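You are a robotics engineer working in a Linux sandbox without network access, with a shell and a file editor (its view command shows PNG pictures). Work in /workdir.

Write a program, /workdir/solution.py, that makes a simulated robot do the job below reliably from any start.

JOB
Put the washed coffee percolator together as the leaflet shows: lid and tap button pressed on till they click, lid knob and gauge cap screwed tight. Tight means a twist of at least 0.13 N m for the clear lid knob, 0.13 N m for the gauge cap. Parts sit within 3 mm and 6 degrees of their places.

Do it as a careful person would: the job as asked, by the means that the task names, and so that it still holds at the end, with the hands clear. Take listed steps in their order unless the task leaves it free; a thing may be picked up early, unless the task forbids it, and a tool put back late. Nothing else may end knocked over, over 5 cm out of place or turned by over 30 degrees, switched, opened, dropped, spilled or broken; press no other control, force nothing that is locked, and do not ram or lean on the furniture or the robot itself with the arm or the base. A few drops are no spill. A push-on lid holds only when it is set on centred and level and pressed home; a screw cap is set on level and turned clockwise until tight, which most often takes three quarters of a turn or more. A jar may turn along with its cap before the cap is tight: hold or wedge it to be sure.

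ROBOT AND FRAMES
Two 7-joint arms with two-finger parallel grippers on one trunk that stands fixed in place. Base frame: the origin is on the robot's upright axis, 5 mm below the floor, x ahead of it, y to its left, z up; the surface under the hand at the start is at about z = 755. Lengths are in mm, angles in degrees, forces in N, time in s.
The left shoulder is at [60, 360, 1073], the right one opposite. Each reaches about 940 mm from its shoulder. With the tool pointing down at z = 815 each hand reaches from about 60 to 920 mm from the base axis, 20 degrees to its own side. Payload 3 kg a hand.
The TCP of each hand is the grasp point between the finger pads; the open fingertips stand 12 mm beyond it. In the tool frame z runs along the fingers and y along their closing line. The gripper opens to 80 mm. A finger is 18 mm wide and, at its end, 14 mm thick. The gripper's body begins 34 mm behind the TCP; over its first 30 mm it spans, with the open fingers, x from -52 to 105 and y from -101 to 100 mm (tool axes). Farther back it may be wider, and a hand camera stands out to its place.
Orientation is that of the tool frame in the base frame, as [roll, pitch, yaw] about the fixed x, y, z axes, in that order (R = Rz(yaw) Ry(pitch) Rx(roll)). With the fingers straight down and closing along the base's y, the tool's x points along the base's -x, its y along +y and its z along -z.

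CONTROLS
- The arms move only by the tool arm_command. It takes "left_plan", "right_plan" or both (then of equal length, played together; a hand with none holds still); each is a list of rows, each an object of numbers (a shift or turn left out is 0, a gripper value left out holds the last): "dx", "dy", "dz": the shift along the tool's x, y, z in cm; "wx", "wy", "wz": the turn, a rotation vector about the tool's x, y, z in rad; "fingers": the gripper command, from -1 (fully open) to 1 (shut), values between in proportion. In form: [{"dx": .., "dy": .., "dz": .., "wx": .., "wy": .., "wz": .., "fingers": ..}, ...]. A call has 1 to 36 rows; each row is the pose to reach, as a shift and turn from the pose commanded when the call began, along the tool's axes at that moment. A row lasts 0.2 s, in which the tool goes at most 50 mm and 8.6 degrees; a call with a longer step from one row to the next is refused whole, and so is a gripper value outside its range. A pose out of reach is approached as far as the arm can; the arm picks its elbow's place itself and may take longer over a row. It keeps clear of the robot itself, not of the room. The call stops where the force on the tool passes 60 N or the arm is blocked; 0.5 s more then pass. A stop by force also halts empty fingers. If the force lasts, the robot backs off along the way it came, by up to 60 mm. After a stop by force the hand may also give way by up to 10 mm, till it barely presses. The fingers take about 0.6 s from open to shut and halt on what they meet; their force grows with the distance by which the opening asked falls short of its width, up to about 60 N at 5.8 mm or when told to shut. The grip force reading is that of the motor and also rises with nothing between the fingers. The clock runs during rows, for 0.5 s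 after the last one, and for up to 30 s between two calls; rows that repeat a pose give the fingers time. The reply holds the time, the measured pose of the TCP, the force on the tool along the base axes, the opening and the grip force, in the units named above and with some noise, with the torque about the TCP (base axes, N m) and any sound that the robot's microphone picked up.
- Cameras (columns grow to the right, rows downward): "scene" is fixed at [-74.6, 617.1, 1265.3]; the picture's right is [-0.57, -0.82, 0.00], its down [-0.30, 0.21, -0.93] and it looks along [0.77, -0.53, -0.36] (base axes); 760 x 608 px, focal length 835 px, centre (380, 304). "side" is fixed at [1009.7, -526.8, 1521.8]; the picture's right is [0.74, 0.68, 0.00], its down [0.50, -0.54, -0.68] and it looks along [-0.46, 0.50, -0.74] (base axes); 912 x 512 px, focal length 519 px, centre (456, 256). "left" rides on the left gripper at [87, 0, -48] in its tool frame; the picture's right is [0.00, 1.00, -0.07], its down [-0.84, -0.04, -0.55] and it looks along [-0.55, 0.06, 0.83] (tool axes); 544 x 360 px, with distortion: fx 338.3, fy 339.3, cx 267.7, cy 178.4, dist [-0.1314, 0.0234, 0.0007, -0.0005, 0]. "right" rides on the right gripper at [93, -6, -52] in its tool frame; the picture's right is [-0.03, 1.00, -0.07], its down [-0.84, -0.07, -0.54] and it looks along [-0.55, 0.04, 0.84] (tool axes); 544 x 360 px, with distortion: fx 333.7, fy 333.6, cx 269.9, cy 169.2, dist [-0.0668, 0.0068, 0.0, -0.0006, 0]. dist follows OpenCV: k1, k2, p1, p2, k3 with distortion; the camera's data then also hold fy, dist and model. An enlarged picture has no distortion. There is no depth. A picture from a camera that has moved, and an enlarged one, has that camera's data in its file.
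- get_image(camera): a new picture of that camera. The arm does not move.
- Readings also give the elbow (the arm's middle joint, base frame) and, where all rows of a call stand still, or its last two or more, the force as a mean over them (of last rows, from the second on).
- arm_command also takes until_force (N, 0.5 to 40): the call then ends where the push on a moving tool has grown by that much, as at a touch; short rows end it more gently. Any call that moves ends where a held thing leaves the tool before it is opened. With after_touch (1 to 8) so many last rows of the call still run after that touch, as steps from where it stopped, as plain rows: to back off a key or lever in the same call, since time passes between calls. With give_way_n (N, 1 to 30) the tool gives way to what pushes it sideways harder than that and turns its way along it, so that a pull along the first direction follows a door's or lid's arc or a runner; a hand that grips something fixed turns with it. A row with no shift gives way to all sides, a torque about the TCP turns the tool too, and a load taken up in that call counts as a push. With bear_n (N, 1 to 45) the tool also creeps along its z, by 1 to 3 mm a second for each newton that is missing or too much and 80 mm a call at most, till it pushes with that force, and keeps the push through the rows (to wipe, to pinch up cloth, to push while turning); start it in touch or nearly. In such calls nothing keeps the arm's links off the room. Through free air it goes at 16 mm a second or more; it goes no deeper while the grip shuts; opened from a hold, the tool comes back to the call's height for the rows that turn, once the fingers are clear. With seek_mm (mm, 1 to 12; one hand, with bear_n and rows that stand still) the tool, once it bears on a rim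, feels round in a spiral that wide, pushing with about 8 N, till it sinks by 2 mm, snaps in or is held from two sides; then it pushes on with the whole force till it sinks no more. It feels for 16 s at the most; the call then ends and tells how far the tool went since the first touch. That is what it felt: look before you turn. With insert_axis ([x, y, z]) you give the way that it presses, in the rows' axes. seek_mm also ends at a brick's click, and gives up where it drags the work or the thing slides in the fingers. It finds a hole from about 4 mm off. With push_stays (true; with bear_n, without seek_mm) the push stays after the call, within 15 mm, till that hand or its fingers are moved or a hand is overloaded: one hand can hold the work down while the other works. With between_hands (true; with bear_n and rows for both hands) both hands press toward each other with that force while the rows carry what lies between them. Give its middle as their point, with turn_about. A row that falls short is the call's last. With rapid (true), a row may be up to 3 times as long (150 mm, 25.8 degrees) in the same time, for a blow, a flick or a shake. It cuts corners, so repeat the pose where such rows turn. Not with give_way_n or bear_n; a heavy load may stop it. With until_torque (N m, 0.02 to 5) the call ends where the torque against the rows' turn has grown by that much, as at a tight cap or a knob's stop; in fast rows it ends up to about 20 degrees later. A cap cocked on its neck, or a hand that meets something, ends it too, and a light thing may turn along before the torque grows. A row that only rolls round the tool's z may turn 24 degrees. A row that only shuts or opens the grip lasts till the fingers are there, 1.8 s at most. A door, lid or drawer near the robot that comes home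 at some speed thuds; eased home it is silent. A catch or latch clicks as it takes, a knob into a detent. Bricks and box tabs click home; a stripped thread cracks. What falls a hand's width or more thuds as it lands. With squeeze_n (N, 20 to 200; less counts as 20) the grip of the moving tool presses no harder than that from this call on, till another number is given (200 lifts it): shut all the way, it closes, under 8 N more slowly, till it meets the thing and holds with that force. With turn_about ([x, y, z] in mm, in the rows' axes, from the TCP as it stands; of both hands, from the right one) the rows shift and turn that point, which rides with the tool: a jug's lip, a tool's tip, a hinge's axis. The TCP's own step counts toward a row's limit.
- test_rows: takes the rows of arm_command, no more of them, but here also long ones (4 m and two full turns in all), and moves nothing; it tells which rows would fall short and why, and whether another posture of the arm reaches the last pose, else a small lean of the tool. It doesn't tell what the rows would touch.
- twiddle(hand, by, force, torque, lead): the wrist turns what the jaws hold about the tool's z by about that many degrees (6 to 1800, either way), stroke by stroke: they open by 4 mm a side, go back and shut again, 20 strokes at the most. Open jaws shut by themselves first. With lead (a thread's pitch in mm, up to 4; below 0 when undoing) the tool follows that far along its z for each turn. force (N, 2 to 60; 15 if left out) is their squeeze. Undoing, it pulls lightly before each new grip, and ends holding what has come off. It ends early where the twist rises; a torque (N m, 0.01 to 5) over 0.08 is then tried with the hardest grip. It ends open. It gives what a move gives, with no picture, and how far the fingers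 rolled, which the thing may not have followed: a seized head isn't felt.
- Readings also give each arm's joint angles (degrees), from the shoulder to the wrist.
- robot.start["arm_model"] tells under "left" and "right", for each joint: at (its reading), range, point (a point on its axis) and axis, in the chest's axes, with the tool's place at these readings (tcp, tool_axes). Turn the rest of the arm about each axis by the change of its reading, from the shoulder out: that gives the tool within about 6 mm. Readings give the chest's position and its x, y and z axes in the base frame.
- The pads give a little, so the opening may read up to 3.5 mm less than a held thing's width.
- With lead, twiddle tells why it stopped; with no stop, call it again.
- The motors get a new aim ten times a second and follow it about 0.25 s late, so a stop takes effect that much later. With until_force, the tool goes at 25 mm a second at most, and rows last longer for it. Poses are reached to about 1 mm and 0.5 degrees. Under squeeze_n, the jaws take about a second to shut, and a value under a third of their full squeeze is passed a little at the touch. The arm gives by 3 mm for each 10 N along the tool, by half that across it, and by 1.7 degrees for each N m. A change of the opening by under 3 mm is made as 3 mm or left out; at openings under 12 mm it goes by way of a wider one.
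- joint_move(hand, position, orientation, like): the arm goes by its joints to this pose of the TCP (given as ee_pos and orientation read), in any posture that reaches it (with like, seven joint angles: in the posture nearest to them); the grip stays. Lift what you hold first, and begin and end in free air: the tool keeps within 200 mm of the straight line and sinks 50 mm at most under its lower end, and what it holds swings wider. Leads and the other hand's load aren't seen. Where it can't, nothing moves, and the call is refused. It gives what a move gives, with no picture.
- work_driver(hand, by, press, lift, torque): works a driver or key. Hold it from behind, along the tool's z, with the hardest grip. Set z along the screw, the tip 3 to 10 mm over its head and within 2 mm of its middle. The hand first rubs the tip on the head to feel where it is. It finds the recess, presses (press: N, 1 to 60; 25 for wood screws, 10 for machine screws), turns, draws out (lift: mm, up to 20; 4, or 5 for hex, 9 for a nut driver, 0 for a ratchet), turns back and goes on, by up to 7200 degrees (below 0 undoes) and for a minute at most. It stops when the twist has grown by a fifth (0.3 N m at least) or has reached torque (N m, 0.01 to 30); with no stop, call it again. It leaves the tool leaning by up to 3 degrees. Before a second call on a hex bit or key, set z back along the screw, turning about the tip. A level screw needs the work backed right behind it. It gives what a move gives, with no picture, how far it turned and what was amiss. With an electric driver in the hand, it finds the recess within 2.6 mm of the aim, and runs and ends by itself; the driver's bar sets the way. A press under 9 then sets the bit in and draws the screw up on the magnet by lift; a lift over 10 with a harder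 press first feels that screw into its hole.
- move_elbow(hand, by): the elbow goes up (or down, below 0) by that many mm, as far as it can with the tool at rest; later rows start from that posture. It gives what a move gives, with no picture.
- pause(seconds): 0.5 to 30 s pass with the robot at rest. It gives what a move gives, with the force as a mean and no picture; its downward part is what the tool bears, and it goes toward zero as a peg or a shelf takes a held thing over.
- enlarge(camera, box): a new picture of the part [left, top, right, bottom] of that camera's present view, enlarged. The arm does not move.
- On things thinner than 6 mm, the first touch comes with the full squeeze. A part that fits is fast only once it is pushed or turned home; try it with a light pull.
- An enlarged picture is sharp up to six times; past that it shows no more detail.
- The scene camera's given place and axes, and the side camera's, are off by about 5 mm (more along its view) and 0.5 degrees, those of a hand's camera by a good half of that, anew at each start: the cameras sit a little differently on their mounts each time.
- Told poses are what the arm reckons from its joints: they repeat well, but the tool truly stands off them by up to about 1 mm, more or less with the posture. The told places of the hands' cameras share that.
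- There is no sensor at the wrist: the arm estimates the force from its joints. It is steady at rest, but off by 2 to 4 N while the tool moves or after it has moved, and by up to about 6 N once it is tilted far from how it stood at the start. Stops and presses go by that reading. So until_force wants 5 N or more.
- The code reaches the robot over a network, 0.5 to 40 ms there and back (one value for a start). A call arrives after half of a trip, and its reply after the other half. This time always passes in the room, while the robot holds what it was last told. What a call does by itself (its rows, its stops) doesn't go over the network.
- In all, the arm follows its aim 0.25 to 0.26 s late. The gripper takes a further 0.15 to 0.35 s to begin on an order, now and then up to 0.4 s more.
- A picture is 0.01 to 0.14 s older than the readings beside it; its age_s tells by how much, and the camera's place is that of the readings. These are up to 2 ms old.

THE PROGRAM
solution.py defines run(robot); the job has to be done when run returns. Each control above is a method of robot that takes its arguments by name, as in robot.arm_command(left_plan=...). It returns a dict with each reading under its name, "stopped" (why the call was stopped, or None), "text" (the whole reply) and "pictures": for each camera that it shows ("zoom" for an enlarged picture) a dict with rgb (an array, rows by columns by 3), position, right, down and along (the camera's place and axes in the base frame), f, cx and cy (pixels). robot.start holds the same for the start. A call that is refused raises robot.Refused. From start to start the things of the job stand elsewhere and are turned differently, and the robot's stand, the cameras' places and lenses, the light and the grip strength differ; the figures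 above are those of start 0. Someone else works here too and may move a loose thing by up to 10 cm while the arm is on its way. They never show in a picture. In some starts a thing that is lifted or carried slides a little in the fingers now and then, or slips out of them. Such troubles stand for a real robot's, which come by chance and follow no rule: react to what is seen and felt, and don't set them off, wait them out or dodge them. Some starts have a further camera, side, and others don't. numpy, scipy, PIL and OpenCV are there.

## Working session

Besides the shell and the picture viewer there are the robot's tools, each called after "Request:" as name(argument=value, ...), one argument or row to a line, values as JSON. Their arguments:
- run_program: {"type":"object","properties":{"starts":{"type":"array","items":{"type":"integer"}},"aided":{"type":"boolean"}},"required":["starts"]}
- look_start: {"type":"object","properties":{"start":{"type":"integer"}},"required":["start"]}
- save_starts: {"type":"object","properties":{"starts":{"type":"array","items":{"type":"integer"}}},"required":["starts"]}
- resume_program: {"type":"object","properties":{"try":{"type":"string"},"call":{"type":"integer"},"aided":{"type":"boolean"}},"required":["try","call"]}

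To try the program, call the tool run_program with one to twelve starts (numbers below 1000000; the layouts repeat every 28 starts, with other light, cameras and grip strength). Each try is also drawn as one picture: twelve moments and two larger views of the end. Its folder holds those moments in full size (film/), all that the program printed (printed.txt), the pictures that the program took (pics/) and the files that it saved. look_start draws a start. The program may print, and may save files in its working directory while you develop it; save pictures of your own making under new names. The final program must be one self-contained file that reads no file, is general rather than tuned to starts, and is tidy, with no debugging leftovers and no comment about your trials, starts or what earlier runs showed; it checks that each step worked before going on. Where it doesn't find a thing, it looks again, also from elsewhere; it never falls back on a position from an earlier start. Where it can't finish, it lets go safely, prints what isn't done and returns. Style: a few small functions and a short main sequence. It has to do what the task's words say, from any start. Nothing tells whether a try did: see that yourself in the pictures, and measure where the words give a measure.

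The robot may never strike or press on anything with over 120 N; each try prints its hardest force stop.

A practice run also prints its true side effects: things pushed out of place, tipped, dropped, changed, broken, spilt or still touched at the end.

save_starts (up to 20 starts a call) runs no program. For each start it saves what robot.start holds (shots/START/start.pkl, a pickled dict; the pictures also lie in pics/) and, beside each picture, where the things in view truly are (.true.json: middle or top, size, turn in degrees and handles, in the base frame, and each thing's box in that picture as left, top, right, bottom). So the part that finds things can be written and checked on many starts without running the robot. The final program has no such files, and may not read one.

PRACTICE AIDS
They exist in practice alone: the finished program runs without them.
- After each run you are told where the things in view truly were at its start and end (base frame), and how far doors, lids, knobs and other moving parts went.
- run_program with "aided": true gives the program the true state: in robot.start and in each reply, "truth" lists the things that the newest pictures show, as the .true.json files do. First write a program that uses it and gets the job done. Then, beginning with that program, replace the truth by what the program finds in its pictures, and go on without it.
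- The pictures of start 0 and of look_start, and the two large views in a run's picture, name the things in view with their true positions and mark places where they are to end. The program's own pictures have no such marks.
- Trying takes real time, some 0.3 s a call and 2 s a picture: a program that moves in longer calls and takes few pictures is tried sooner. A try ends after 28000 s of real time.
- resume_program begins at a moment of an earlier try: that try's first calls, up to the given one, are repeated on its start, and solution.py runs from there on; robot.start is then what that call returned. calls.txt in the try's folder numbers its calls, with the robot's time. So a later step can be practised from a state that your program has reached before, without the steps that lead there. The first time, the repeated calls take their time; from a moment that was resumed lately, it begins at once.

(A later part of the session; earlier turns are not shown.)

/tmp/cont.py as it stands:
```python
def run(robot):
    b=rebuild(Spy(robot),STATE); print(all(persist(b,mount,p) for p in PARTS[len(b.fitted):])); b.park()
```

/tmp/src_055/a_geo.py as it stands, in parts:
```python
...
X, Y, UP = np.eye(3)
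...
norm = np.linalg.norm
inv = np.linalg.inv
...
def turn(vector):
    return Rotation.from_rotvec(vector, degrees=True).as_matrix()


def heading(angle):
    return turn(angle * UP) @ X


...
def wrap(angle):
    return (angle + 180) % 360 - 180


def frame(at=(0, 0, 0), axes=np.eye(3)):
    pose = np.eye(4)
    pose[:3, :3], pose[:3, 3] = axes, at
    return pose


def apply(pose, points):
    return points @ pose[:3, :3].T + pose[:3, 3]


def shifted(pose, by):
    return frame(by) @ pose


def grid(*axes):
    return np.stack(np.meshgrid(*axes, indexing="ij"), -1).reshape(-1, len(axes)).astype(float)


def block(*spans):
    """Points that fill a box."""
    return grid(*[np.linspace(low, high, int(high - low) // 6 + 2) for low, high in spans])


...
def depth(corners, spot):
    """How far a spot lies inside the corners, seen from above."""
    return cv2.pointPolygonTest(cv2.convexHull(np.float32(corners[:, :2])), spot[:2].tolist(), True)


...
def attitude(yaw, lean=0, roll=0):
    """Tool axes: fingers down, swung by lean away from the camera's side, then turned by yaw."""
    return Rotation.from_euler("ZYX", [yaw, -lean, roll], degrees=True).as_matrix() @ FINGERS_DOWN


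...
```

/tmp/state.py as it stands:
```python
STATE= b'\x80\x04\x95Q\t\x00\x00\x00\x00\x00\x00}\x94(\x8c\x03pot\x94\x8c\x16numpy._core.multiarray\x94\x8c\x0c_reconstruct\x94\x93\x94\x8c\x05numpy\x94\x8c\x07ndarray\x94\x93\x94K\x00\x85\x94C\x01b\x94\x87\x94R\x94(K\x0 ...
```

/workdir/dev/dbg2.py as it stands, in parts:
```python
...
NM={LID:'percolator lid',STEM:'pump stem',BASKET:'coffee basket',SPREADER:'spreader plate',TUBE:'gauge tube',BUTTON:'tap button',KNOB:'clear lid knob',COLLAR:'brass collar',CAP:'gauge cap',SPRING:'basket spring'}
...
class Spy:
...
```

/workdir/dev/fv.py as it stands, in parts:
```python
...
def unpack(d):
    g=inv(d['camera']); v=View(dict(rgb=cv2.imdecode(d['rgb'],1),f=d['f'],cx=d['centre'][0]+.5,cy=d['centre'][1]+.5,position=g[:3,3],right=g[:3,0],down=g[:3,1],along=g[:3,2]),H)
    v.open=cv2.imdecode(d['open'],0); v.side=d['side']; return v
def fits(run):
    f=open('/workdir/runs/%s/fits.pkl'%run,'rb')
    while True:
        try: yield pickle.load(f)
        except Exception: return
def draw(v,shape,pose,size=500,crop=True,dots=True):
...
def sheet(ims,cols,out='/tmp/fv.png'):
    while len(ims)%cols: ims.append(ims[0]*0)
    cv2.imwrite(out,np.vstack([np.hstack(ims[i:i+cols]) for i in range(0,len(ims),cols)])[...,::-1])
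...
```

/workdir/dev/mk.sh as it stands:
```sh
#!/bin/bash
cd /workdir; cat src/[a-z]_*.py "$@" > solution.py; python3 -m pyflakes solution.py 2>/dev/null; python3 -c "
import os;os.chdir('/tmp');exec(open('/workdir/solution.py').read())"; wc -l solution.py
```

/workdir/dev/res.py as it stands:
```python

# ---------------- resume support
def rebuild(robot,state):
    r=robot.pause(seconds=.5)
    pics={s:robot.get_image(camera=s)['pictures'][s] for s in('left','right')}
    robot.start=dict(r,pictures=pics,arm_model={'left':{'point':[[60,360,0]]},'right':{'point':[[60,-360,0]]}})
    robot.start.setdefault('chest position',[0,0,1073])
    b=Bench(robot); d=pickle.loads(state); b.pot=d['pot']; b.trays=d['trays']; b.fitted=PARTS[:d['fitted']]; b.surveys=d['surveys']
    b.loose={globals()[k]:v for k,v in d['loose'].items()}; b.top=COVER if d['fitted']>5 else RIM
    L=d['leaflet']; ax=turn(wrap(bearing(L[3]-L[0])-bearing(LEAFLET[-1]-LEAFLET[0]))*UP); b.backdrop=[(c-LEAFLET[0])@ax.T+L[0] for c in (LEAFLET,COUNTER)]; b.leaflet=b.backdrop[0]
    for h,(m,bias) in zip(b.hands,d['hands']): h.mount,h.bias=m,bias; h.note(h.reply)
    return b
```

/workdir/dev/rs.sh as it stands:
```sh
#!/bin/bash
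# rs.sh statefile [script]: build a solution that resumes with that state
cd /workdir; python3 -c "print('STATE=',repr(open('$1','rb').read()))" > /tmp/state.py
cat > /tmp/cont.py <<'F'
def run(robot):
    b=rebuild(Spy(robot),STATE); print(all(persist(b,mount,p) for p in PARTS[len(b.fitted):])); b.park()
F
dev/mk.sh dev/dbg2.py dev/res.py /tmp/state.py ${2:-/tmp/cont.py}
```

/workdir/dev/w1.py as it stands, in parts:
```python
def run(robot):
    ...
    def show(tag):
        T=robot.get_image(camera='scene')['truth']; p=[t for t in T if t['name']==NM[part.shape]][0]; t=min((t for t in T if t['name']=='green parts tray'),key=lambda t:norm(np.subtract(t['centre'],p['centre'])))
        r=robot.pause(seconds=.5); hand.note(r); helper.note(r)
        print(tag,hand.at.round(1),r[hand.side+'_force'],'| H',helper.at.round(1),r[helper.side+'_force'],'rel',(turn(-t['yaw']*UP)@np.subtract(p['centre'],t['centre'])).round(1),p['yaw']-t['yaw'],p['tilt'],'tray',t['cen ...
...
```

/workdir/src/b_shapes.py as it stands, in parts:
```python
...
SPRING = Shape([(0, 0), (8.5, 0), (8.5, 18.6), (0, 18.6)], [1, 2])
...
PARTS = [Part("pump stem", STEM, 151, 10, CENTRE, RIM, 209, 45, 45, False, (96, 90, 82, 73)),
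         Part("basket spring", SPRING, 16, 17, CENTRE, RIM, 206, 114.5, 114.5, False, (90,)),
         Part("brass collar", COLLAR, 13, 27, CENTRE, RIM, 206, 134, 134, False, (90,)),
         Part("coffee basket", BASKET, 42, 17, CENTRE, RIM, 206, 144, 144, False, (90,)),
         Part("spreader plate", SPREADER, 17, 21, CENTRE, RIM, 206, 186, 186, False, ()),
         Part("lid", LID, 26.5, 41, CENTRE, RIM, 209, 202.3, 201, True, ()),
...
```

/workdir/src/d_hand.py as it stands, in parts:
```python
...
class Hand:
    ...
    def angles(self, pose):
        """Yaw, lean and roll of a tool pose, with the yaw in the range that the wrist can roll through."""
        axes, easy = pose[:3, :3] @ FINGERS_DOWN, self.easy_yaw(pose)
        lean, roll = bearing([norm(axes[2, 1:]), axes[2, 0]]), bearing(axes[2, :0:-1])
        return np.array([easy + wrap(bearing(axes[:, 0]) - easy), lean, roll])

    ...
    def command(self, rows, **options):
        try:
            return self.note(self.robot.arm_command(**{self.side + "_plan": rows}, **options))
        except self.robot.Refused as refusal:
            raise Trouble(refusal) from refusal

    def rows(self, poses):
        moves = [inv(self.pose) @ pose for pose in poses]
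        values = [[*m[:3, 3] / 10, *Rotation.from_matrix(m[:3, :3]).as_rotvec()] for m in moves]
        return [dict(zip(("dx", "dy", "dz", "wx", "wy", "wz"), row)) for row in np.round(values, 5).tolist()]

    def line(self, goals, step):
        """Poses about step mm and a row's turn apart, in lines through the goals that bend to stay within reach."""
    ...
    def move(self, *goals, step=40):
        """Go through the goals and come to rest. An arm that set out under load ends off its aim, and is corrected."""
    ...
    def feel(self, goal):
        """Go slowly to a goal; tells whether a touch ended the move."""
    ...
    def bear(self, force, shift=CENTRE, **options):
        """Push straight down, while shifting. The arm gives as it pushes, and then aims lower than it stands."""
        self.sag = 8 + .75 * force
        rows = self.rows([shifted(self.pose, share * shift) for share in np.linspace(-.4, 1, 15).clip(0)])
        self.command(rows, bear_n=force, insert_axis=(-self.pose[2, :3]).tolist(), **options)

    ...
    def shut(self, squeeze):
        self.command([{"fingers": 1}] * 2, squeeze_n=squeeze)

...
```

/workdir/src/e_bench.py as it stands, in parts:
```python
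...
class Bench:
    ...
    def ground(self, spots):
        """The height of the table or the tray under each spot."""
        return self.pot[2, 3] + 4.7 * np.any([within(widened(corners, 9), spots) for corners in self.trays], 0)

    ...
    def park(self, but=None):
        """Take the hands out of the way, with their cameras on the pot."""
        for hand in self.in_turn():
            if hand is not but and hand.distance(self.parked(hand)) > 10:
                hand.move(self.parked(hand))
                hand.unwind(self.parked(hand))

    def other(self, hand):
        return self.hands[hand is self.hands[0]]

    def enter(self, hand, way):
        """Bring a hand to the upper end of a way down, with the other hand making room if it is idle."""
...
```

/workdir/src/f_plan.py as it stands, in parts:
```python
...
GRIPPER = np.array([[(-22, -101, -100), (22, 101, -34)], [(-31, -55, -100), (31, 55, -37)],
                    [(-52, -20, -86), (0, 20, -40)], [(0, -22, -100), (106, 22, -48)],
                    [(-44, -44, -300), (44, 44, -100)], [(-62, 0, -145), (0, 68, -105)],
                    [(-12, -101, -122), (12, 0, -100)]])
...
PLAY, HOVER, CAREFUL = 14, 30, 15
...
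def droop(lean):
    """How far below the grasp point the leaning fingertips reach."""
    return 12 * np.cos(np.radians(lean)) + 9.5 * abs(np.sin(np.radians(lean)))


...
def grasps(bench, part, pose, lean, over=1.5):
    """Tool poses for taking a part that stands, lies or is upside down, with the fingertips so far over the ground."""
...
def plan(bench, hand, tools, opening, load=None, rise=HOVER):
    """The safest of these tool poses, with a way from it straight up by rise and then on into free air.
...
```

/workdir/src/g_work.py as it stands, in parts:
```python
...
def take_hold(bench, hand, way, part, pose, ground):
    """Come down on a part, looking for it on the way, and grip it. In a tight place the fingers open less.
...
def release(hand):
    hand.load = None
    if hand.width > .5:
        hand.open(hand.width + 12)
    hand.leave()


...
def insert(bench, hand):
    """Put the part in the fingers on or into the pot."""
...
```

```bash
cd /workdir; for r in 034_start12 035_start18 036_start18; do echo "=== $r"; sed -n '/^STATE/,$p' runs/$r/solution.py | tail -n +3 | cut -c1-200; head -16 runs/$r/printed.txt | cut -c1-220; done 2>&1 | awk '!s[$0]++'; cat src/d_hand.py
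```

```text
=== 034_start12
    b=rebuild(Spy(robot),STATE); h,o=b.hands; p0=h.pose.copy()
    def rep(tag): print(tag,h.at,h.reply['left_force'],h.torque,h.reply['right_force'],h.width,[(t['centre'],t.get('tilt')) for t in robot.get_image(camera='left').get('truth') if 'spring' in t['name'
    g=frame([612,275,762],attitude(40,35)); o.shut(40); o.move(shifted(g,np.array([-110,-110,330]))); o.move(shifted(g,30*UP),step=15); o.feel(shifted(g,-10*UP)); o.bear(45,push_stays=True); rep('held
    h.shut(200)
    for z in (4,8,12,18,26,36):
        h.command(h.rows(h.line([shifted(p0,z*heading(-25))],3))); rep(z)
held [743.2  212.83 777.56] [1.3, 2.9, 1.6] 0.2 [1.7, -0.4, 0.1] 16.1 [([745.0, 216.0, 763.0], 0), ([749.0, 335.0, 754.0], 0)]
4 [744.9  214.13 777.16] [-1.7, 10.6, -0.1] -0.01 [-7.2, -10.1, 44.7] 16.1 [([746.0, 216.0, 763.0], 0), ([751.0, 335.0, 754.0], 0)]
8 [747.5  208.83 777.46] [-12.1, 11.9, -0.6] -0.19 [1.2, -7.0, 42.5] 16.1 [([748.0, 210.0, 763.0], 1), ([757.0, 330.0, 754.0], 0)]
12 [751.7  207.83 777.16] [-19.8, 12.7, 2.7] 0.01 [11.4, -6.0, 42.5] 16.1 [([752.0, 210.0, 763.0], 1), ([761.0, 329.0, 754.0], 0)]
18 [756.8  206.13 777.26] [-31.9, 16.5, 5.3] 0.17 [19.6, -8.1, 43.7] 16.1 [([757.0, 208.0, 763.0], 1), ([765.0, 327.0, 754.0], 0)]
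26 [766.2  202.73 777.36] [-32.7, 17.6, 5.9] 0.32 [30.1, -11.4, 42.8] 16.1 [([767.0, 205.0, 763.0], 1), ([773.0, 324.0, 754.0], 0)]
36 [769.   201.73 777.56] [-45.0, 25.1, 11.0] 0.47 [35.1, -14.1, 43.8] 16.1 [([769.0, 204.0, 763.0], 3), ([775.0, 323.0, 754.0], 0)]
=== 035_start18
    def rep(tag): print(tag,h.at,h.reply['left_force'],h.torque,h.reply['right_force'],h.width,[(t['centre'],t.get('tilt')) for t in robot.get_image(camera='left').get('truth') if 'spreader' in t['nam
    g=frame([650,150,756],attitude(55,45)); o.shut(40); o.move(shifted(g,np.array([-110,-110,280]))); o.move(shifted(g,30*UP),step=15); o.feel(shifted(g,-10*UP)); o.bear(45,push_stays=True); rep('held
    for z in (8,16,26,36):
        h.command(h.rows(h.line([shifted(p0,z*heading(193))],3))); rep(z)
Traceback (most recent call last):
  File "solution.py", line 1417, in run
    g=frame([650,150,756],attitude(55,45)); o.shut(40); o.move(shifted(g,np.array([-110,-110,280]))); o.move(shifted(g,30*UP),step=15); o.feel(shifted(g,-10*UP)); o.bear(45,push_stays=True); rep('held')
                                                                                                      ~~~~~~^^^^^^^^^^^^^^^^^^^^^^^^^^
  File "solution.py", line 468, in move
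    raise Trouble(stopped or f"the {self.side} hand fell short")
<run_path>.Trouble: the right hand fell short
=== 036_start18
    g=frame([635,115,756],attitude(30,45)); o.shut(40); o.move(shifted(g,np.array([-140,-130,200]))); o.move(shifted(g,30*UP),step=15); o.feel(shifted(g,-10*UP)); o.bear(45,push_stays=True); rep('held
        h.command(h.rows(h.line([shifted(p0,z*heading(199))],3))); rep(z)
held [902.77 210.92 767.59] [-0.1, -3.1, 5.8] -0.03 [0.6, 0.4, -0.6] 19.5 [([901.0, 212.0, 759.0], 5), ([769.0, 170.0, 750.0], 0)]
8 [898.67 211.82 768.29] [11.5, 5.2, 1.6] -0.12 [1.3, 1.3, 46.7] 19.8 [([897.0, 211.0, 759.0], 5), ([766.0, 169.0, 750.0], 0)]
16 [886.37 203.32 768.19] [14.1, 1.7, -4.5] -0.03 [1.3, 0.9, 46.3] 19.8 [([886.0, 203.0, 759.0], 5), ([755.0, 157.0, 750.0], 0)]
26 [875.77 198.92 768.39] [-0.6, -2.3, 3.0] -0.12 [1.0, 0.4, 45.0] 19.5 [([876.0, 199.0, 759.0], 5), ([746.0, 151.0, 750.0], 0)]
36 [872.77 202.12 768.29] [15.7, -0.9, 0.7] 0.08 [0.8, 0.5, 45.9] 19.5 [([873.0, 202.0, 759.0], 5), ([744.0, 152.0, 750.0], 0)]


# ------------------------------------------------------------------ hands

# A part in the fingers: its pose in the tool's frame, and the pose that it was taken from.
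Load = namedtuple("Load", "part held taken")


class Hand:
    """One arm with its gripper and camera."""

    def __init__(self, robot, side):
        self.robot, self.side, self.sign = robot, side, 1 if side == "left" else -1
        self.shoulder = robot.start["chest position"] + np.array(robot.start["arm_model"][side]["point"][0])
        self.mount, self.bias, self.way, self.load = np.eye(4), np.zeros(3), [], None
        self.sounds, self.sag, self.failures = [], 0, 0
        self.note(robot.start)
        self.lens = robot.start["pictures"][side]
        self.camera = inv(self.pose) @ camera_pose(self.lens)

    def note(self, reply):
        axes = Rotation.from_euler("xyz", reply[self.side + "_orientation"], degrees=True).as_matrix()
        self.pose = frame(reply[self.side + "_ee_pos"] + self.bias, axes)
        self.at, self.yaw = self.pose[:3, 3], self.angles(self.pose)[0]
        self.width = reply[self.side + "_gripper_width"]
        self.force, self.torque = norm(reply[self.side + "_force"]), reply[self.side + "_ft_torque"][2]
        self.sounds.append(str(reply.get("heard")))
        self.reply = reply
        return reply

    def distance(self, pose):
        return norm(pose[:3, 3] - self.at)

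    def angles(self, pose):
        """Yaw, lean and roll of a tool pose, with the yaw in the range that the wrist can roll through."""
        axes, easy = pose[:3, :3] @ FINGERS_DOWN, self.easy_yaw(pose)
        lean, roll = bearing([norm(axes[2, 1:]), axes[2, 0]]), bearing(axes[2, :0:-1])
        return np.array([easy + wrap(bearing(axes[:, 0]) - easy), lean, roll])

    def easy_yaw(self, pose):
        return bearing(pose[:3, 3] - self.shoulder) - 45 * self.sign

    def stretch(self, pose):
        """By how much a tool pose lies beyond the arm's easy reach."""
        wrist = apply(inv(pose), self.shoulder) + 207 * UP
        return np.hypot(np.hypot(*wrist[:2]) - 88, wrist[2]) - 695

    def forearm(self, pose):
        """The wrist's middle and the forearm's direction at a tool pose, with the elbow up."""
        top, fingers = apply(pose, -207 * UP), pose[:3, 2]
        span = top - self.shoulder
        along = turn((np.degrees(np.arccos(min(norm(span) / 800, 1))) + 7) * unit(np.cross(UP, span))) @ unit(span)
        return top - 88 * unit(along - fingers * (along @ fingers)), along

    def command(self, rows, **options):
        try:
            return self.note(self.robot.arm_command(**{self.side + "_plan": rows}, **options))
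        except self.robot.Refused as refusal:
            raise Trouble(refusal) from refusal

    def rows(self, poses):
        moves = [inv(self.pose) @ pose for pose in poses]
        values = [[*m[:3, 3] / 10, *Rotation.from_matrix(m[:3, :3]).as_rotvec()] for m in moves]
        return [dict(zip(("dx", "dy", "dz", "wx", "wy", "wz"), row)) for row in np.round(values, 5).tolist()]

    def line(self, goals, step):
        """Poses about step mm and a row's turn apart, in lines through the goals that bend to stay within reach."""
        stops, poses = [np.r_[pose[:3, 3], self.angles(pose)] for pose in (self.pose, *goals)], []
        for start, end in zip(stops, stops[1:]):
            length, swing = norm((end - start).reshape(2, 3), axis=1)
            count = int(max(length / step, swing / 7.5, (length + 3 * swing) / 48)) + 1
            poses += [frame(p[:3], attitude(*p[3:])) for p in np.linspace(start, end, count + 1)[1:]]
        limit = max(-10, *map(self.stretch, (self.pose, *goals)))
        return [shifted(pose, max(0, self.stretch(pose) - limit) * unit(self.shoulder - pose[:3, 3])) for pose in poses]

    def move(self, *goals, step=40):
        """Go through the goals and come to rest. An arm that set out under load ends off its aim, and is corrected."""
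        poses = self.line(goals, step) + [goals[-1]] * 2
        for row in range(0, len(poses), 36):
            stopped, end = self.command(self.rows(poses[row:row + 36]))["stopped"], poses[:row + 36][-1]
            if not stopped and 8 < self.distance(end) < 30 and self.force < 12:
                stopped = self.command(self.rows(self.line([end], 10) + [end] * 2))["stopped"]
            if stopped or self.distance(end) > 8:
                self.failures += 1
                raise Trouble(stopped or f"the {self.side} hand fell short")

    def unwind(self, goal):
        """Go to a goal by the joints, if the arm is caught at their limits or its shoulder has swung round."""
        angles = Rotation.from_matrix(goal[:3, :3]).as_euler("xyz", degrees=True).tolist()
        if "out of reach" in self.reply["text"] or abs(self.reply[self.side + "_joint angles"][2]) > 60:
            with suppress(self.robot.Refused):
                self.note(self.robot.joint_move(hand=self.side, position=goal[:3, 3].tolist(), orientation=angles,
                                                like=self.robot.start[self.side + "_joint angles"]))

    def settle(self, goal):
        for _ in range(3):
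            if self.distance(goal) > .35:
                self.move(goal, step=20)

    def feel(self, goal):
        """Go slowly to a goal; tells whether a touch ended the move."""
        rows = self.rows(self.line([goal], 3 + self.distance(goal) / 40))
        stopped = self.command(rows, until_force=6)["stopped"]
        if "blocked" in str(stopped):
            self.failures += 1
            raise Trouble(stopped)
        return bool(stopped)

    def reach(self, goal, name, slack=4):
        """Go slowly down to a goal that should be free, or to within slack of it; a first stop may be noise."""
        touched = self.feel(goal) and (self.feel(goal) or self.at[2] > goal[2, 3] + 1)
        need(self.at[2] < goal[2, 3] + slack, f"something is in the way of the {name}")
        self.settle(shifted(goal, touched * (self.at[2] + 1 - goal[2, 3]) * UP))

    def twist(self, by, step, sink=0, **options):
        """Roll clockwise about the fingers, sinking by so many mm; tells whether a torque ended the move."""
        shares = np.linspace(0, 1, int(abs(by) / step) + 2)[1:]
        rows = [{"wz": float(np.radians(by) * share), "dz": float(sink / 10 * share)} for share in shares]
        return "torque" in str(self.command(rows, **options)["stopped"])

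    def bear(self, force, shift=CENTRE, **options):
        """Push straight down, while shifting. The arm gives as it pushes, and then aims lower than it stands."""
        self.sag = 8 + .75 * force
        rows = self.rows([shifted(self.pose, share * shift) for share in np.linspace(-.4, 1, 15).clip(0)])
        self.command(rows, bear_n=force, insert_axis=(-self.pose[2, :3]).tolist(), **options)

    def leave(self):
        """Go back up the way that the hand came down."""
        if self.sag:
            self.command(self.rows([shifted(self.pose, self.sag * UP)] * 3))
            self.sag = 0
        way, self.way = [pose for pose in self.way[1:] if pose[2, 3] > self.at[2] + 1], []
        if way:
            self.move(shifted(self.pose, min(25, way[0][2, 3] - self.at[2]) * UP), *way, step=30)

    def open(self, width):
        self.command([{"fingers": float(np.clip(1 - width / 40, -1, 1))}] * 2)

    def shut(self, squeeze):
        self.command([{"fingers": 1}] * 2, squeeze_n=squeeze)

    def aimed(self, target, inward, lean, distance, off=(0, 0)):
        """A tool pose within reach whose camera has target at that distance, off its axis by (right, down)."""
        sight = apply(self.camera, distance * unit(np.array([*off, 1])))
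        for more in range(0, 45, 3):
            axes = attitude(-self.sign * inward, lean + more / 2)
            pose = frame(target - axes @ sight + 2 * more * unit(self.shoulder - target), axes)
            if self.stretch(pose) < 0:
                break
        return pose

    def zoom(self, middle, half):
        """A picture of part of the view; its middle and half its size are shares of the whole."""
        middle = np.clip(middle, half, 1 - half)
        box = np.rint([(middle + way * half) * self.lens["rgb"].shape[1::-1] for way in (-1, 1)]).astype(int)
        return View(self.robot.enlarge(camera=self.side, box=box.ravel().tolist())["pictures"]["zoom"], self)

    def mask_fingers(self, *views):
        finger = block((-10, 10), (0, 20), (-34, 12)) + self.width / 2 * Y
        for view, side in product(views, (-1, 1)):
            view.cover(apply(self.pose, finger * [1, side, 1]))

    def look(self, target=None, radius=0):
        """A picture of everything in view, or of the ball round target."""
        if target is None:
            return self.zoom([.5, .5], .5)
        lens, spot = self.lens, apply(inv(self.pose @ self.camera @ self.mount), target)
        size, distance = lens["rgb"].shape[1::-1], max(spot[2], 1)
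        ray = np.clip(spot[:2] / distance, -1, 1)
        pixel = [lens["cx"], lens["cy"]] + lens["f"] * ray * (1 + lens.get("dist", [0])[0] * ray @ ray)
        return self.zoom(pixel / size, np.clip(lens["f"] * radius / distance / size[1], 1 / 12, .5))
```

```bash
cd /workdir; for s in 227 232 236 242; do echo "== $s"; ls runs/058_start$s | grep state | tr '\n' ' '; echo; grep -B7 -m1 "stuck" runs/058_start$s/log.txt | cut -c1-210; done; cat src/a_geo.py | sed -n 1,125p
```

```text
== 227
state123.pkl state136.pkl state193.pkl state228.pkl state249.pkl state30.pkl state88.pkl 
#231 t368   plan_pick left risk 0.40 [813.16 246.57 775.62] [-89.84  12.8   -1.25] up [-54.   0. 245.]
#237 t378  fit see_part SPREADER [0.79 0.63] d [ 0.4  -0.43 -1.57] at [813.4 245.4 765.8] tilt 5.2 true [813.0, 247.0, 766.0] tilt 5 z[750.0, 781.0] yaw 142.0
#237 t378  fit see_part SPREADER [0.51 0.41] d [0.49 0.04 1.13] at [813.3 245.2 764.9] tilt 0.0 true [813.0, 247.0, 766.0] tilt 5 z[750.0, 781.0] yaw 142.0
#239 t382    left {'until_force': 6} [812.9 245.6 774.1] yaw -90 F [1.2, -0.2, 2.2] Tz -0.01 w 35.0 
#240 t383    left {'squeeze_n': 45} [812.9 245.6 773.7] yaw -90 F [1.0, 0.4, 2.5] Tz -0.06 w 20.3 
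#243 t386  tray_change 0.0318
#244 t388    left {'until_force': 6} [811.2 245.7 774.4] yaw -90 F [0.9, 1.8, -0.2] Tz -0.11 w 20.2 
#246 t393 !! TROUBLE the spreader plate is stuck fast in the tray's rim @ ['fetch', 'pick', 'try_lifting'] true [812.0, 246.0, 766.0] tilt 5 z[750.0, 781.0] yaw 145.0
== 232
state121.pkl state139.pkl state30.pkl state86.pkl 
#167 t241   plan_pick left risk 3.83 [270.64  55.69 770.19] [-89.45  20.64  -1.73] up [  0.   0. 243.]
#173 t280  fit see_part COLLAR [0.76 0.67] d [-1.11 -0.06 -0.78] at [269.2  54.7 758.5] tilt 5.2 true [270.0, 55.0, 758.0] tilt 6 z[751.0, 765.0] yaw -4.0
#173 t280  fit see_part COLLAR [0.81 0.37] d [-0.49 -0.98  0.62] at [269.7  53.5 756.9] tilt 0.0 true [270.0, 55.0, 758.0] tilt 6 z[751.0, 765.0] yaw -4.0
#175 t284    left {'until_force': 6} [270.   52.6 768.4] yaw -90 F [1.6, -0.5, 2.9] Tz 0.02 w 32.6 
#179 t289    left {'squeeze_n': 45} [270.5  53.5 768.3] yaw -90 F [-0.6, 0.4, 0.6] Tz -0.1 w 25.8 
#182 t292  tray_change 0.1424
#183 t295    left {'until_force': 6} [270.4  54.4 768.6] yaw -90 F [0.7, 0.7, -0.3] Tz -0.14 w 25.8 ["stopped in row 9 (left hand): the force on the tool changed by as much as was asked; the commanded pose now 
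#185 t299 !! TROUBLE the brass collar is stuck fast in the tray's rim @ ['fetch', 'pick', 'try_lifting'] true [270.0, 57.0, 758.0] tilt 6 z[751.0, 765.0] yaw -5.0
== 236
state133.pkl state157.pkl state30.pkl 
#136 t227  remedies [('7.5', 'move_', 'basket'), ('13.2', 'move_', ' plate'), ('6.7', 'g', [-32.0, -38.0]), ('6.7', 'g', [140.0, 0.0]), ('6.9', 'g', [22.0, -27.0]), ('6.2', 'g', [79.0, -14.0]), ('10.6', 'g', [-
#142 t262  fit see_part SPRING [0.55 0.55] d [-0.56  2.11  2.59] at [745.  214.1 763.6] tilt 1.1 true [745.0, 214.0, 763.0] tilt 0 z[753.0, 773.0] yaw -56.0
#142 t262  fit see_part SPRING [0.66 0.32] d [-0.58  0.01 -0.03] at [745.  212.  760.9] tilt 0.0 true [745.0, 214.0, 763.0] tilt 0 z[753.0, 773.0] yaw -56.0
#144 t265    left {'until_force': 6} [744.6 211.5 775.8] yaw -105 F [0.3, 0.3, -1.0] Tz 0.1 w 21.7 
#148 t270    left {'squeeze_n': 45} [744.8 211.8 776.8] yaw -105 F [1.3, -0.9, 2.0] Tz -0.08 w 16.3 
#151 t273  tray_change 0.1658
#152 t275    left {'until_force': 6} [744.4 212.4 776.9] yaw -105 F [-1.3, 0.2, 1.1] Tz 0.18 w 16.3 ["stopped in row 8 (left hand): the force on the tool changed by as much as was asked; the commanded pose now 
#154 t280 !! TROUBLE the basket spring is stuck fast in the tray's rim @ ['fetch', 'pick', 'try_lifting'] true [745.0, 214.0, 763.0] tilt 1 z[753.0, 773.0] yaw -56.0
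== 242
state104.pkl state137.pkl state172.pkl state204.pkl state228.pkl state30.pkl 
#207 t322   plan_pick left risk 2.23 [903.88 210.66 766.01] [-14.68  30.4   -0.62] up [  0.   0. 244.]
#213 t333  fit see_part SPREADER [0.76 0.53] d [-1.43  0.78  0.55] at [901.8 211.5 758.3] tilt 4.9 true [903.0, 211.0, 758.0] tilt 5 z[743.0, 773.0] yaw -36.0
#213 t333  fit see_part SPREADER [0.04 0.34] d [4.21 0.37 0.66] at [906.8 211.2 757.3] tilt 0.0 true [903.0, 211.0, 758.0] tilt 5 z[743.0, 773.0] yaw -36.0
#215 t337    left {'until_force': 6} [902.4 210.9 767.7] yaw -14 F [-3.1, 0.2, 1.1] Tz -0.02 w 28.4 
#219 t342    left {'squeeze_n': 45} [903.2 211.3 767.7] yaw -14 F [-4.0, 0.6, 4.4] Tz -0.01 w 18.8 
#222 t344  tray_change 0.0740
#223 t347    left {'until_force': 6} [903.2 210.9 767.7] yaw -14 F [-3.6, -0.8, -0.9] Tz -0.02 w 18.8 
#225 t351 !! TROUBLE the spreader plate is stuck fast in the tray's rim @ ['fetch', 'pick', 'try_lifting'] true [902.0, 213.0, 758.0] tilt 5 z[743.0, 773.0] yaw -37.0
"""Put a coffee percolator together.

Every part is a solid of revolution, so it is found by laying its outline on the edges in the
hand cameras' pictures. Lengths are in mm, for a percolator of nominal size; angles in degrees.
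"""
import re
from collections import namedtuple
from contextlib import suppress
from copy import copy
from functools import cached_property, lru_cache, partial
from itertools import product
from operator import itemgetter

import cv2
import numpy as np
from scipy.spatial import Delaunay, KDTree
from scipy.spatial.distance import cdist
from scipy.spatial.transform import Rotation

X, Y, UP = np.eye(3)
FINGERS_DOWN = np.diag([-1., 1, -1])
norm = np.linalg.norm
inv = np.linalg.inv
first = itemgetter(0)


class Trouble(Exception):
    """A step did not work."""


class Stuck(Trouble):
    """A step cannot be done without force."""


def need(condition, otherwise):
    if not condition:
        raise Trouble(otherwise)


# ------------------------------------------------------------------ geometry

def unit(v):
    return v / (norm(v, axis=-1, keepdims=True) + 1e-12)


def turn(vector):
    return Rotation.from_rotvec(vector, degrees=True).as_matrix()


def heading(angle):
    return turn(angle * UP) @ X


def bearing(v):
    return np.degrees(np.arctan2(v[1], v[0]))


def wrap(angle):
    return (angle + 180) % 360 - 180


def frame(at=(0, 0, 0), axes=np.eye(3)):
    pose = np.eye(4)
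    pose[:3, :3], pose[:3, 3] = axes, at
    return pose


def apply(pose, points):
    return points @ pose[:3, :3].T + pose[:3, 3]


def shifted(pose, by):
    return frame(by) @ pose


def grid(*axes):
    return np.stack(np.meshgrid(*axes, indexing="ij"), -1).reshape(-1, len(axes)).astype(float)


def block(*spans):
    """Points that fill a box."""
    return grid(*[np.linspace(low, high, int(high - low) // 6 + 2) for low, high in spans])


def widened(corners, by):
    return corners + by * unit(corners - corners.mean(0))


def within(corners, spots):
    """Which spots lie inside the corners, seen from above."""
    return Delaunay(corners[:, :2]).find_simplex(spots[..., :2]) >= 0


def depth(corners, spot):
    """How far a spot lies inside the corners, seen from above."""
    return cv2.pointPolygonTest(cv2.convexHull(np.float32(corners[:, :2])), spot[:2].tolist(), True)


def between(a, b):
    """The least turn that brings direction a to direction b."""
    return turn(unit(np.cross(a, b)) * np.degrees(np.arccos(np.clip(unit(a) @ unit(b), -1, 1))))


def tilt(pose):
    return np.degrees(np.arccos(np.clip(unit(pose[:3, 2])[2], -1, 1)))


def flipped(shape, pose):
    """The pose turned end over end."""
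    return pose @ frame(2 * shape.middle, turn(180 * X))


def attitude(yaw, lean=0, roll=0):
    """Tool axes: fingers down, swung by lean away from the camera's side, then turned by yaw."""
    return Rotation.from_euler("ZYX", [yaw, -lean, roll], degrees=True).as_matrix() @ FINGERS_DOWN


class Shape:
    """A solid of revolution: its (radius, height) profile, and the corners that show as rings.

    lit marks rings whose inside is brighter (1) or darker (-1) than their outside.
    Above the height clear, the solid hides nothing.
    """

    def __init__(self, profile, rings, lit=None, clear=np.inf):
```

```bash
cd /workdir; ls runs/058_start227/ runs/058_start227/pics | head -30 | tr '\n' ' '; python3 - <<'E'
import sys; sys.path.insert(0,'dev')
from fv import *
ims=[]
for s,sn in((227,'SPREADER'),(242,'SPREADER'),(232,'COLLAR'),(236,'SPRING')):
    for n,who,name,vs,pose,fr,ab,p,f in fits('058_start%d'%s):
        if who=='see_part' and name==sn:
            for d in vs: ims.append(draw(unpack(d),globals()[sn],p,size=450,dots=False))
            break
sheet(ims,4)
E
```

```text
runs/058_start227/: calls.txt film film.png fits.pkl joints.txt lift106.pkl lift106.png lift211.pkl lift211.png lift243.pkl lift243.png lift292.pkl lift292.png log.txt pics printed.txt solution.py state123.pkl state136.pkl state193.pkl state228.pkl state249.pkl state30.pkl state88.pkl  runs/058_start227/pics: 000_left.json 000_left.png 000_right.json 
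```

View /tmp/fv.png

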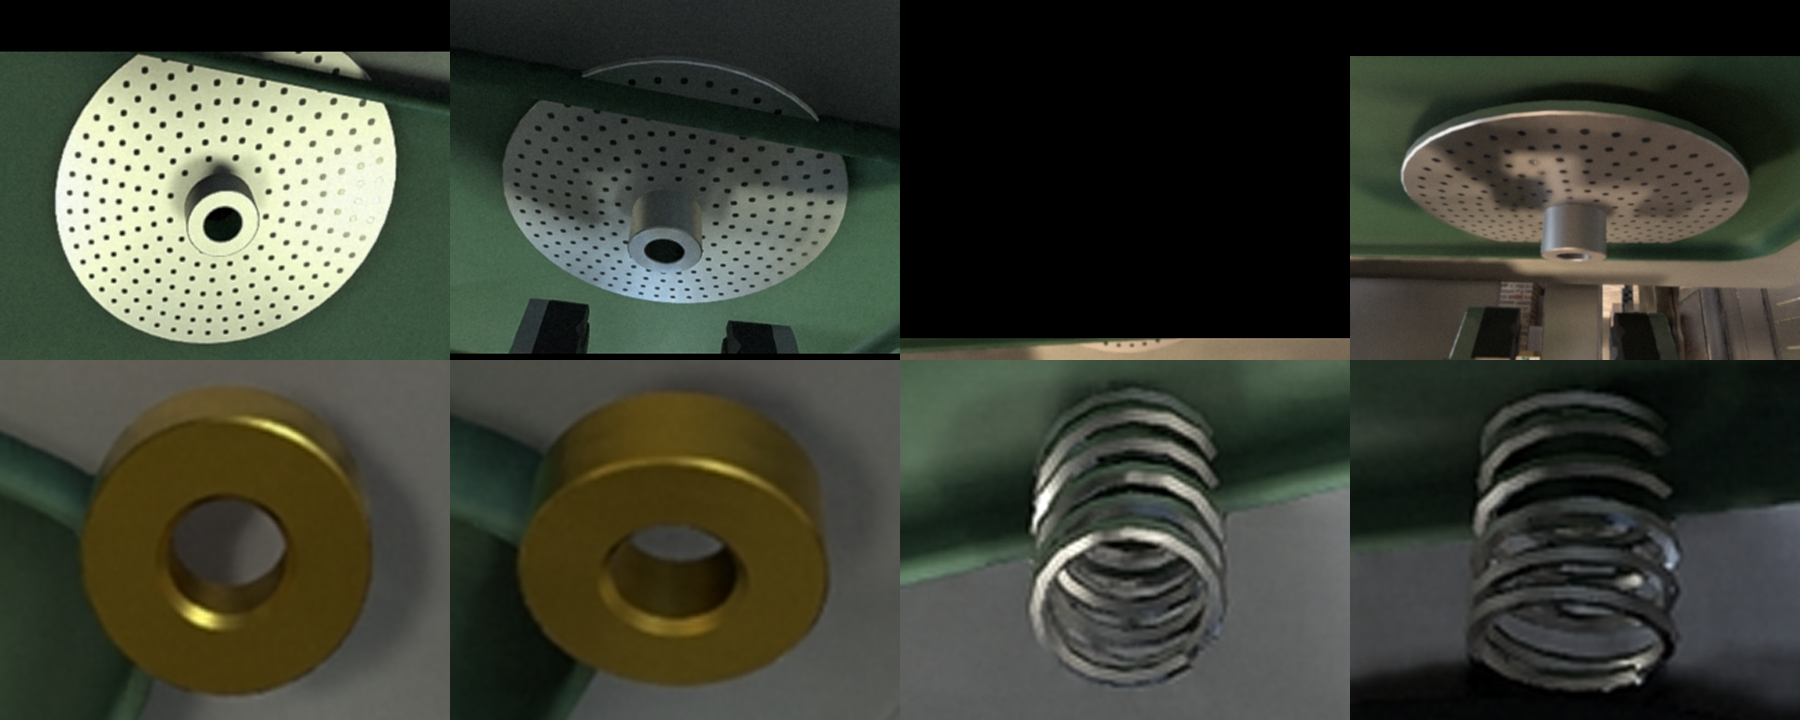

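```bash
cd /workdir; sed -i 's/    return b$/    b.middle=b.pot[:3,3]\n    return b/' dev/res.py; cat > dev/j0.py <<'E'
def setup(robot,part):
    robot=Spy(robot); b=rebuild(robot,STATE); hand=min(b.hands,key=lambda h:h.at[2]); helper=b.other(hand)
    t=[t for t in robot.get_image(camera='scene')['truth'] if t['name']=='coffee percolator'][0]
    b.pot=frame([*(np.array(t['centre'])-25.4*b.scale*heading(t['yaw']-90))[:2],b.pot[2,3]],b.scale*turn((t['yaw']-90)*UP))
    def show(tag,pic=True):
        s=''
        if pic:
            T=robot.get_image(camera='scene')['truth']; p=TRUTH[NM[part]]
            if not any(t['name']==NM[part] for t in T): robot.get_image(camera=hand.side); p=TRUTH[NM[part]]
            t=min((t for t in T if t['name']=='green parts tray'),key=lambda t:norm(np.subtract(t['centre'],p['centre'])))
            s='rel %s yaw %.0f tilt %s tray %s %s %s'%((turn(-t['yaw']*UP)@np.subtract(p['centre'],t['centre'])).round(),wrap(p['yaw']-t['yaw']),p.get('tilt'),t['centre'],t['yaw'],t.get('tilt'))
        r=hand.reply; print(tag,hand.at.round(1),hand.angles(hand.pose).round(),'F',r[hand.side+'_force'],'T',r[hand.side+'_ft_torque'],'w',hand.width,'H',r[helper.side+'_force'],s,str(r['stopped'] or '')[:80])
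    return robot,b,hand,helper,show
def hold_tray(b,hand,helper,force=40):
    at=hand.at; tray=max(b.trays,key=lambda t:depth(t,at)); opts=[]
    b.snags=[apply(hand.pose,np.vstack([block(*np.sort(box*[1,hand.sign,1],0).T)[::5] for box in GRIPPER]))]
    a,bb,_,d=tray
    for p in a+grid(*[np.linspace(.12,.88,6)]*2)@[bb-a,d-a]:
        for lean in 20,40,58:
            p[2]=b.ground(p)+droop(lean)+2
            pl=plan(b,helper,[frame(p,attitude(k,lean)) for k in range(-120,121,30)],0)
            opts.append((pl.risk+norm(p-(tray.mean(0)+at)/2)/50,lean,pl.way))
    r,lean,way=min(opts,key=first); print('helper',r,way[0][:3,3],helper.angles(way[0]),'tray',tray.round()[:,:2].tolist()); b.snags=[]
    hand.way=[hand.pose,shifted(hand.pose,30*UP)]
    helper.shut(40); b.enter(helper,way); helper.move(way[1],step=CAREFUL); helper.feel(shifted(way[0],-8*UP)); helper.bear(force,push_stays=True)
E
cat > /tmp/j.py <<'E'
def run(robot):
    robot,b,hand,helper,show=setup(robot,SPRING)
    hold_tray(b,hand,helper); hand.shut(200); show('held'); p0=hand.pose.copy(); c=frame(p0[:3,3]-16*UP,p0[:3,:3])
    def go(rot,up): hand.command(hand.rows(hand.line([g:=shifted(c@frame(axes=turn(rot))@inv(c)@p0,up*UP)],3)+[g]*3))
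    for a in 15,30,-15,0: go(a*UP,2); show('twist %d'%a)
    for a in 6,12,-6,-12,0: go(a*X,2); show('rock x %d'%a)
    for a in 8,16,-8,-16,0: go(a*Y,2); show('rock y %d'%a)
    for z in 5,9,14: go(0*UP,z); show('up %d'%z)
E
cat dev/j0.py /tmp/j.py > /tmp/jj.py; dev/rs.sh runs/058_start236/state133.pkl /tmp/jj.py; sed -n 147,150p runs/058_start236/calls.txt | cut -c1-150
```

```text
1583 solution.py
147 268.7 s arm_command
148 270.0 s arm_command
149 271.5 s arm_command
150 272.6 s arm_command
```

Request:
resume_program(
  try="058_start236",
  call=148,
  aided=true,
)

```text
start 236: the program crashed; ended at 289 s after 6 calls; force stops 0; side effects: perk spring is still touched; picture: runs/062_start236/film.png
truly, at the start (base frame, mm): coffee percolator middle [696.0, 83.0, 854.0], turned 87.0 degrees; pump stem middle [875.0, 366.0, 835.0], turned -71.0 degrees; basket spring middle [745.0, 214.0, 763.0], turned -56.0 degrees; brass collar middle [826.0, 441.0, 757.0], turned 102.0 degrees; coffee basket middle [695.0, 338.0, 774.0], turned -136.0 degrees; spreader plate middle [858.0, 278.0, 761.0], turned -103.0 degrees; gauge tube middle [744.0, -208.0, 820.0], turned 177.0 degrees; percolator lid middle [866.0, -94.0, 769.0], turned 172.0 degrees; clear lid knob middle [720.0, -109.0, 767.0], turned -72.0 degrees; gauge cap middle [697.0, -196.0, 766.0], turned -132.0 degrees; tap button middle [650.0, -115.0, 764.0], turned -35.0 degrees; green parts tray middle [748.0, 334.0, 754.0], turned -86.0 degrees; green parts tray middle [799.0, -148.0, 760.0], turned -78.0 degrees
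truly, at the end (base frame, mm): coffee percolator middle [687.0, 80.0, 854.0], turned -76.0 degrees; pump stem middle [713.0, 86.0, 875.0], turned -119.0 degrees; basket spring middle [745.0, 214.0, 763.0], turned -56.0 degrees; brass collar middle [826.0, 441.0, 757.0], turned 102.0 degrees; coffee basket middle [695.0, 338.0, 774.0], turned -136.0 degrees; spreader plate middle [858.0, 277.0, 761.0], turned -103.0 degrees; gauge tube middle [744.0, -208.0, 820.0], turned 177.0 degrees; percolator lid middle [866.0, -94.0, 769.0], turned 172.0 degrees; clear lid knob middle [720.0, -109.0, 767.0], turned -72.0 degrees; gauge cap middle [697.0, -196.0, 766.0], turned -132.0 degrees; tap button middle [650.0, -115.0, 764.0], turned -35.0 degrees; green parts tray middle [748.0, 333.0, 754.0], turned -86.0 degrees; coffee percolator leaflet middle [1004.0, 131.0, 1034.0], turned -83.0 degrees; green parts tray middle [799.0, -148.0, 760.0], turned -78.0 degrees
truly, parts that move: mash mill crank turns from 0 (shut) to 360 (open) degrees: -0 at the start, -0 to -0 on the way, -0 at the end
helper 25.941303688881096 [625.76 234.18 767.94] [ 0. 20.  0.] tray [[587.0, 203.0], [570.0, 441.0], [909.0, 466.0], [926.0, 228.0]]
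Traceback (most recent call last):
  File "solution.py", line 1578, in run
    hold_tray(b,hand,helper); hand.shut(200); show('held'); p0=hand.pose.copy(); c=frame(p0[:3,3]-16*UP,p0[:3,:3])
    ~~~~~~~~~^^^^^^^^^^^^^^^
  File "solution.py", line 1575, in hold_tray
    helper.shut(40); b.enter(helper,way); helper.move(way[1],step=CAREFUL); helper.feel(shifted(way[0],-8*UP)); helper.bear(force,push_stays=True)
                     ~~~~~~~^^^^^^^^^^^^
  File "solution.py", line 655, in enter
    hand.move(shifted(hand.pose, max(0, way[-1][2, 3] - hand.at[2]) * UP), way[-1])
    ~~~~~~~~~^^^^^^^^^^^^^^^^^^^^^^^^^^^^^^^^^^^^^^^^^^^^^^^^^^^^^^^^^^^^^^^^^^^^^^
  File "solution.py", line 491, in move
    raise Trouble(stopped or f"the {self.side} hand fell short")
<run_path>.Trouble: the right hand fell short
```

```bash
cd /workdir; cat >> dev/j0.py <<'E'
def regrip(b,hand,helper,shape):
    part=[p for p in PARTS if p.shape is shape][0]
    hand.way=[hand.pose,shifted(hand.pose,30*UP),shifted(hand.pose,250*UP)]; release(hand); b.park()
    pose=b.loose[shape]; pl=min((plan(b,helper,grasps(b,part,pose,lean,OVER),part.width+9,(shape,pose)) for lean in(0,8,16,23,29)),key=first)
    print('worker',pl.risk,helper.angles(pl.way[0]))
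    helper.load,_=take_hold(b,helper,pl.way,part,pose,b.ground(pose[:3,3]))
E
sed -i 's/^    def show(tag,pic=True):/    def show(tag,hand,helper,pic=True):/' dev/j0.py
cat > /tmp/j.py <<'E'
OVER=10.5
def run(robot):
    robot,b,hand,helper,show=setup(robot,SPRING)
    regrip(b,hand,helper,SPRING); hand,helper=helper,hand; show=partial(show,hand=hand,helper=helper)
    hold_tray(b,hand,helper); hand.shut(200); show('held'); print('call',ST['n']); p0=hand.pose.copy(); c=frame(p0[:3,3]-16*UP,attitude(hand.yaw))
    def go(rot,up): hand.command(hand.rows(hand.line([g:=shifted(c@frame(axes=turn(rot))@inv(c)@p0,up*UP)],3)+[g]*3))
    for a in 15,30,-15,0: go(a*UP,2); show('twist %d'%a)
    for a in 6,12,-6,-12,0: go(a*X,2); show('rock x %d'%a)
    for a in 8,16,-8,-16,0: go(a*Y,2); show('rock y %d'%a)
    for z in 5,9,14: go(0*UP,z); show('up %d'%z)
E
cat dev/j0.py /tmp/j.py > /tmp/jj.py; dev/rs.sh runs/058_start236/state133.pkl /tmp/jj.py
```

```text
1591 solution.py
```

Request:
resume_program(
  try="058_start236",
  call=148,
  aided=true,
)

```text
start 236: the program crashed; ended at 288 s after 11 calls; force stops 0; side effects: perk base is still touched; picture: runs/063_start236/film.png
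truly, at the start (base frame, mm): coffee percolator middle [696.0, 83.0, 854.0], turned 87.0 degrees; pump stem middle [875.0, 366.0, 835.0], turned -71.0 degrees; basket spring middle [745.0, 214.0, 763.0], turned -56.0 degrees; brass collar middle [826.0, 441.0, 757.0], turned 102.0 degrees; coffee basket middle [695.0, 338.0, 774.0], turned -136.0 degrees; spreader plate middle [858.0, 278.0, 761.0], turned -103.0 degrees; gauge tube middle [744.0, -208.0, 820.0], turned 177.0 degrees; percolator lid middle [866.0, -94.0, 769.0], turned 172.0 degrees; clear lid knob middle [720.0, -109.0, 767.0], turned -72.0 degrees; gauge cap middle [697.0, -196.0, 766.0], turned -132.0 degrees; tap button middle [650.0, -115.0, 764.0], turned -35.0 degrees; green parts tray middle [748.0, 334.0, 754.0], turned -86.0 degrees; green parts tray middle [799.0, -148.0, 760.0], turned -78.0 degrees
truly, at the end (base frame, mm): coffee percolator middle [682.0, 79.0, 855.0], turned -76.0 degrees; pump stem middle [707.0, 84.0, 877.0], turned -118.0 degrees; basket spring middle [745.0, 214.0, 763.0], turned -56.0 degrees; brass collar middle [826.0, 441.0, 757.0], turned 102.0 degrees; coffee basket middle [695.0, 338.0, 774.0], turned -136.0 degrees; spreader plate middle [859.0, 278.0, 761.0], turned -102.0 degrees; gauge tube middle [744.0, -208.0, 820.0], turned 177.0 degrees; percolator lid middle [866.0, -94.0, 769.0], turned 172.0 degrees; clear lid knob middle [720.0, -109.0, 767.0], turned -72.0 degrees; gauge cap middle [697.0, -196.0, 766.0], turned -132.0 degrees; tap button middle [650.0, -115.0, 764.0], turned -35.0 degrees; green parts tray middle [748.0, 333.0, 754.0], turned -86.0 degrees; coffee percolator leaflet middle [1004.0, 131.0, 1034.0], turned -83.0 degrees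; green parts tray middle [799.0, -148.0, 760.0], turned -78.0 degrees
truly, parts that move: mash mill crank turns from 0 (shut) to 360 (open) degrees: -0 at the start, -0 to -0 on the way, -0 at the end
worker 474.91946448474937 [45. 29.  0.]
Traceback (most recent call last):
  File "solution.py", line 1585, in run
    regrip(b,hand,helper,SPRING); hand,helper=helper,hand; show=partial(show,hand=hand,helper=helper)
    ~~~~~~^^^^^^^^^^^^^^^^^^^^^^
  File "solution.py", line 1581, in regrip
    helper.load,_=take_hold(b,helper,pl.way,part,pose,b.ground(pose[:3,3]))
                  ~~~~~~~~~^^^^^^^^^^^^^^^^^^^^^^^^^^^^^^^^^^^^^^^^^^^^^^^^
  File "solution.py", line 1065, in take_hold
    hand.move(shifted(way[1], climb * min(1, height / climb[2])), step=CAREFUL)
    ~~~~~~~~~^^^^^^^^^^^^^^^^^^^^^^^^^^^^^^^^^^^^^^^^^^^^^^^^^^^^^^^^^^^^^^^^^^
  File "solution.py", line 491, in move
    raise Trouble(stopped or f"the {self.side} hand fell short")
<run_path>.Trouble: the right hand fell short
```

```bash
cd /workdir; cat > /tmp/j.py <<'E'
def run(robot):
    robot,b,hand,helper,show=setup(robot,SPRING); show=partial(show,hand=hand,helper=helper)
    hand.shut(200); show('held'); p0=hand.pose.copy(); c=frame(p0[:3,3]-18*UP,attitude(hand.yaw))
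    def go(rot,up): hand.command(hand.rows(hand.line([g:=shifted(c@frame(axes=turn(rot))@inv(c)@p0,up*UP)],3)+[g]*3))
    for a in 0,10,20,0: go(a*UP,-4); show('twist %d'%a)
    for a in 5,10,15,0,-5,-10,-15,0: go(a*X,-4); show('rock x %d'%a)
    for a in 8,16,0,-8,0: go(a*Y,-4); show('rock y %d'%a)
    for z in 5,20: go(0*UP,z); show('up %d'%z)
E
cat dev/j0.py /tmp/j.py > /tmp/jj.py; dev/rs.sh runs/058_start236/state133.pkl /tmp/jj.py
```

```text
1589 solution.py
```

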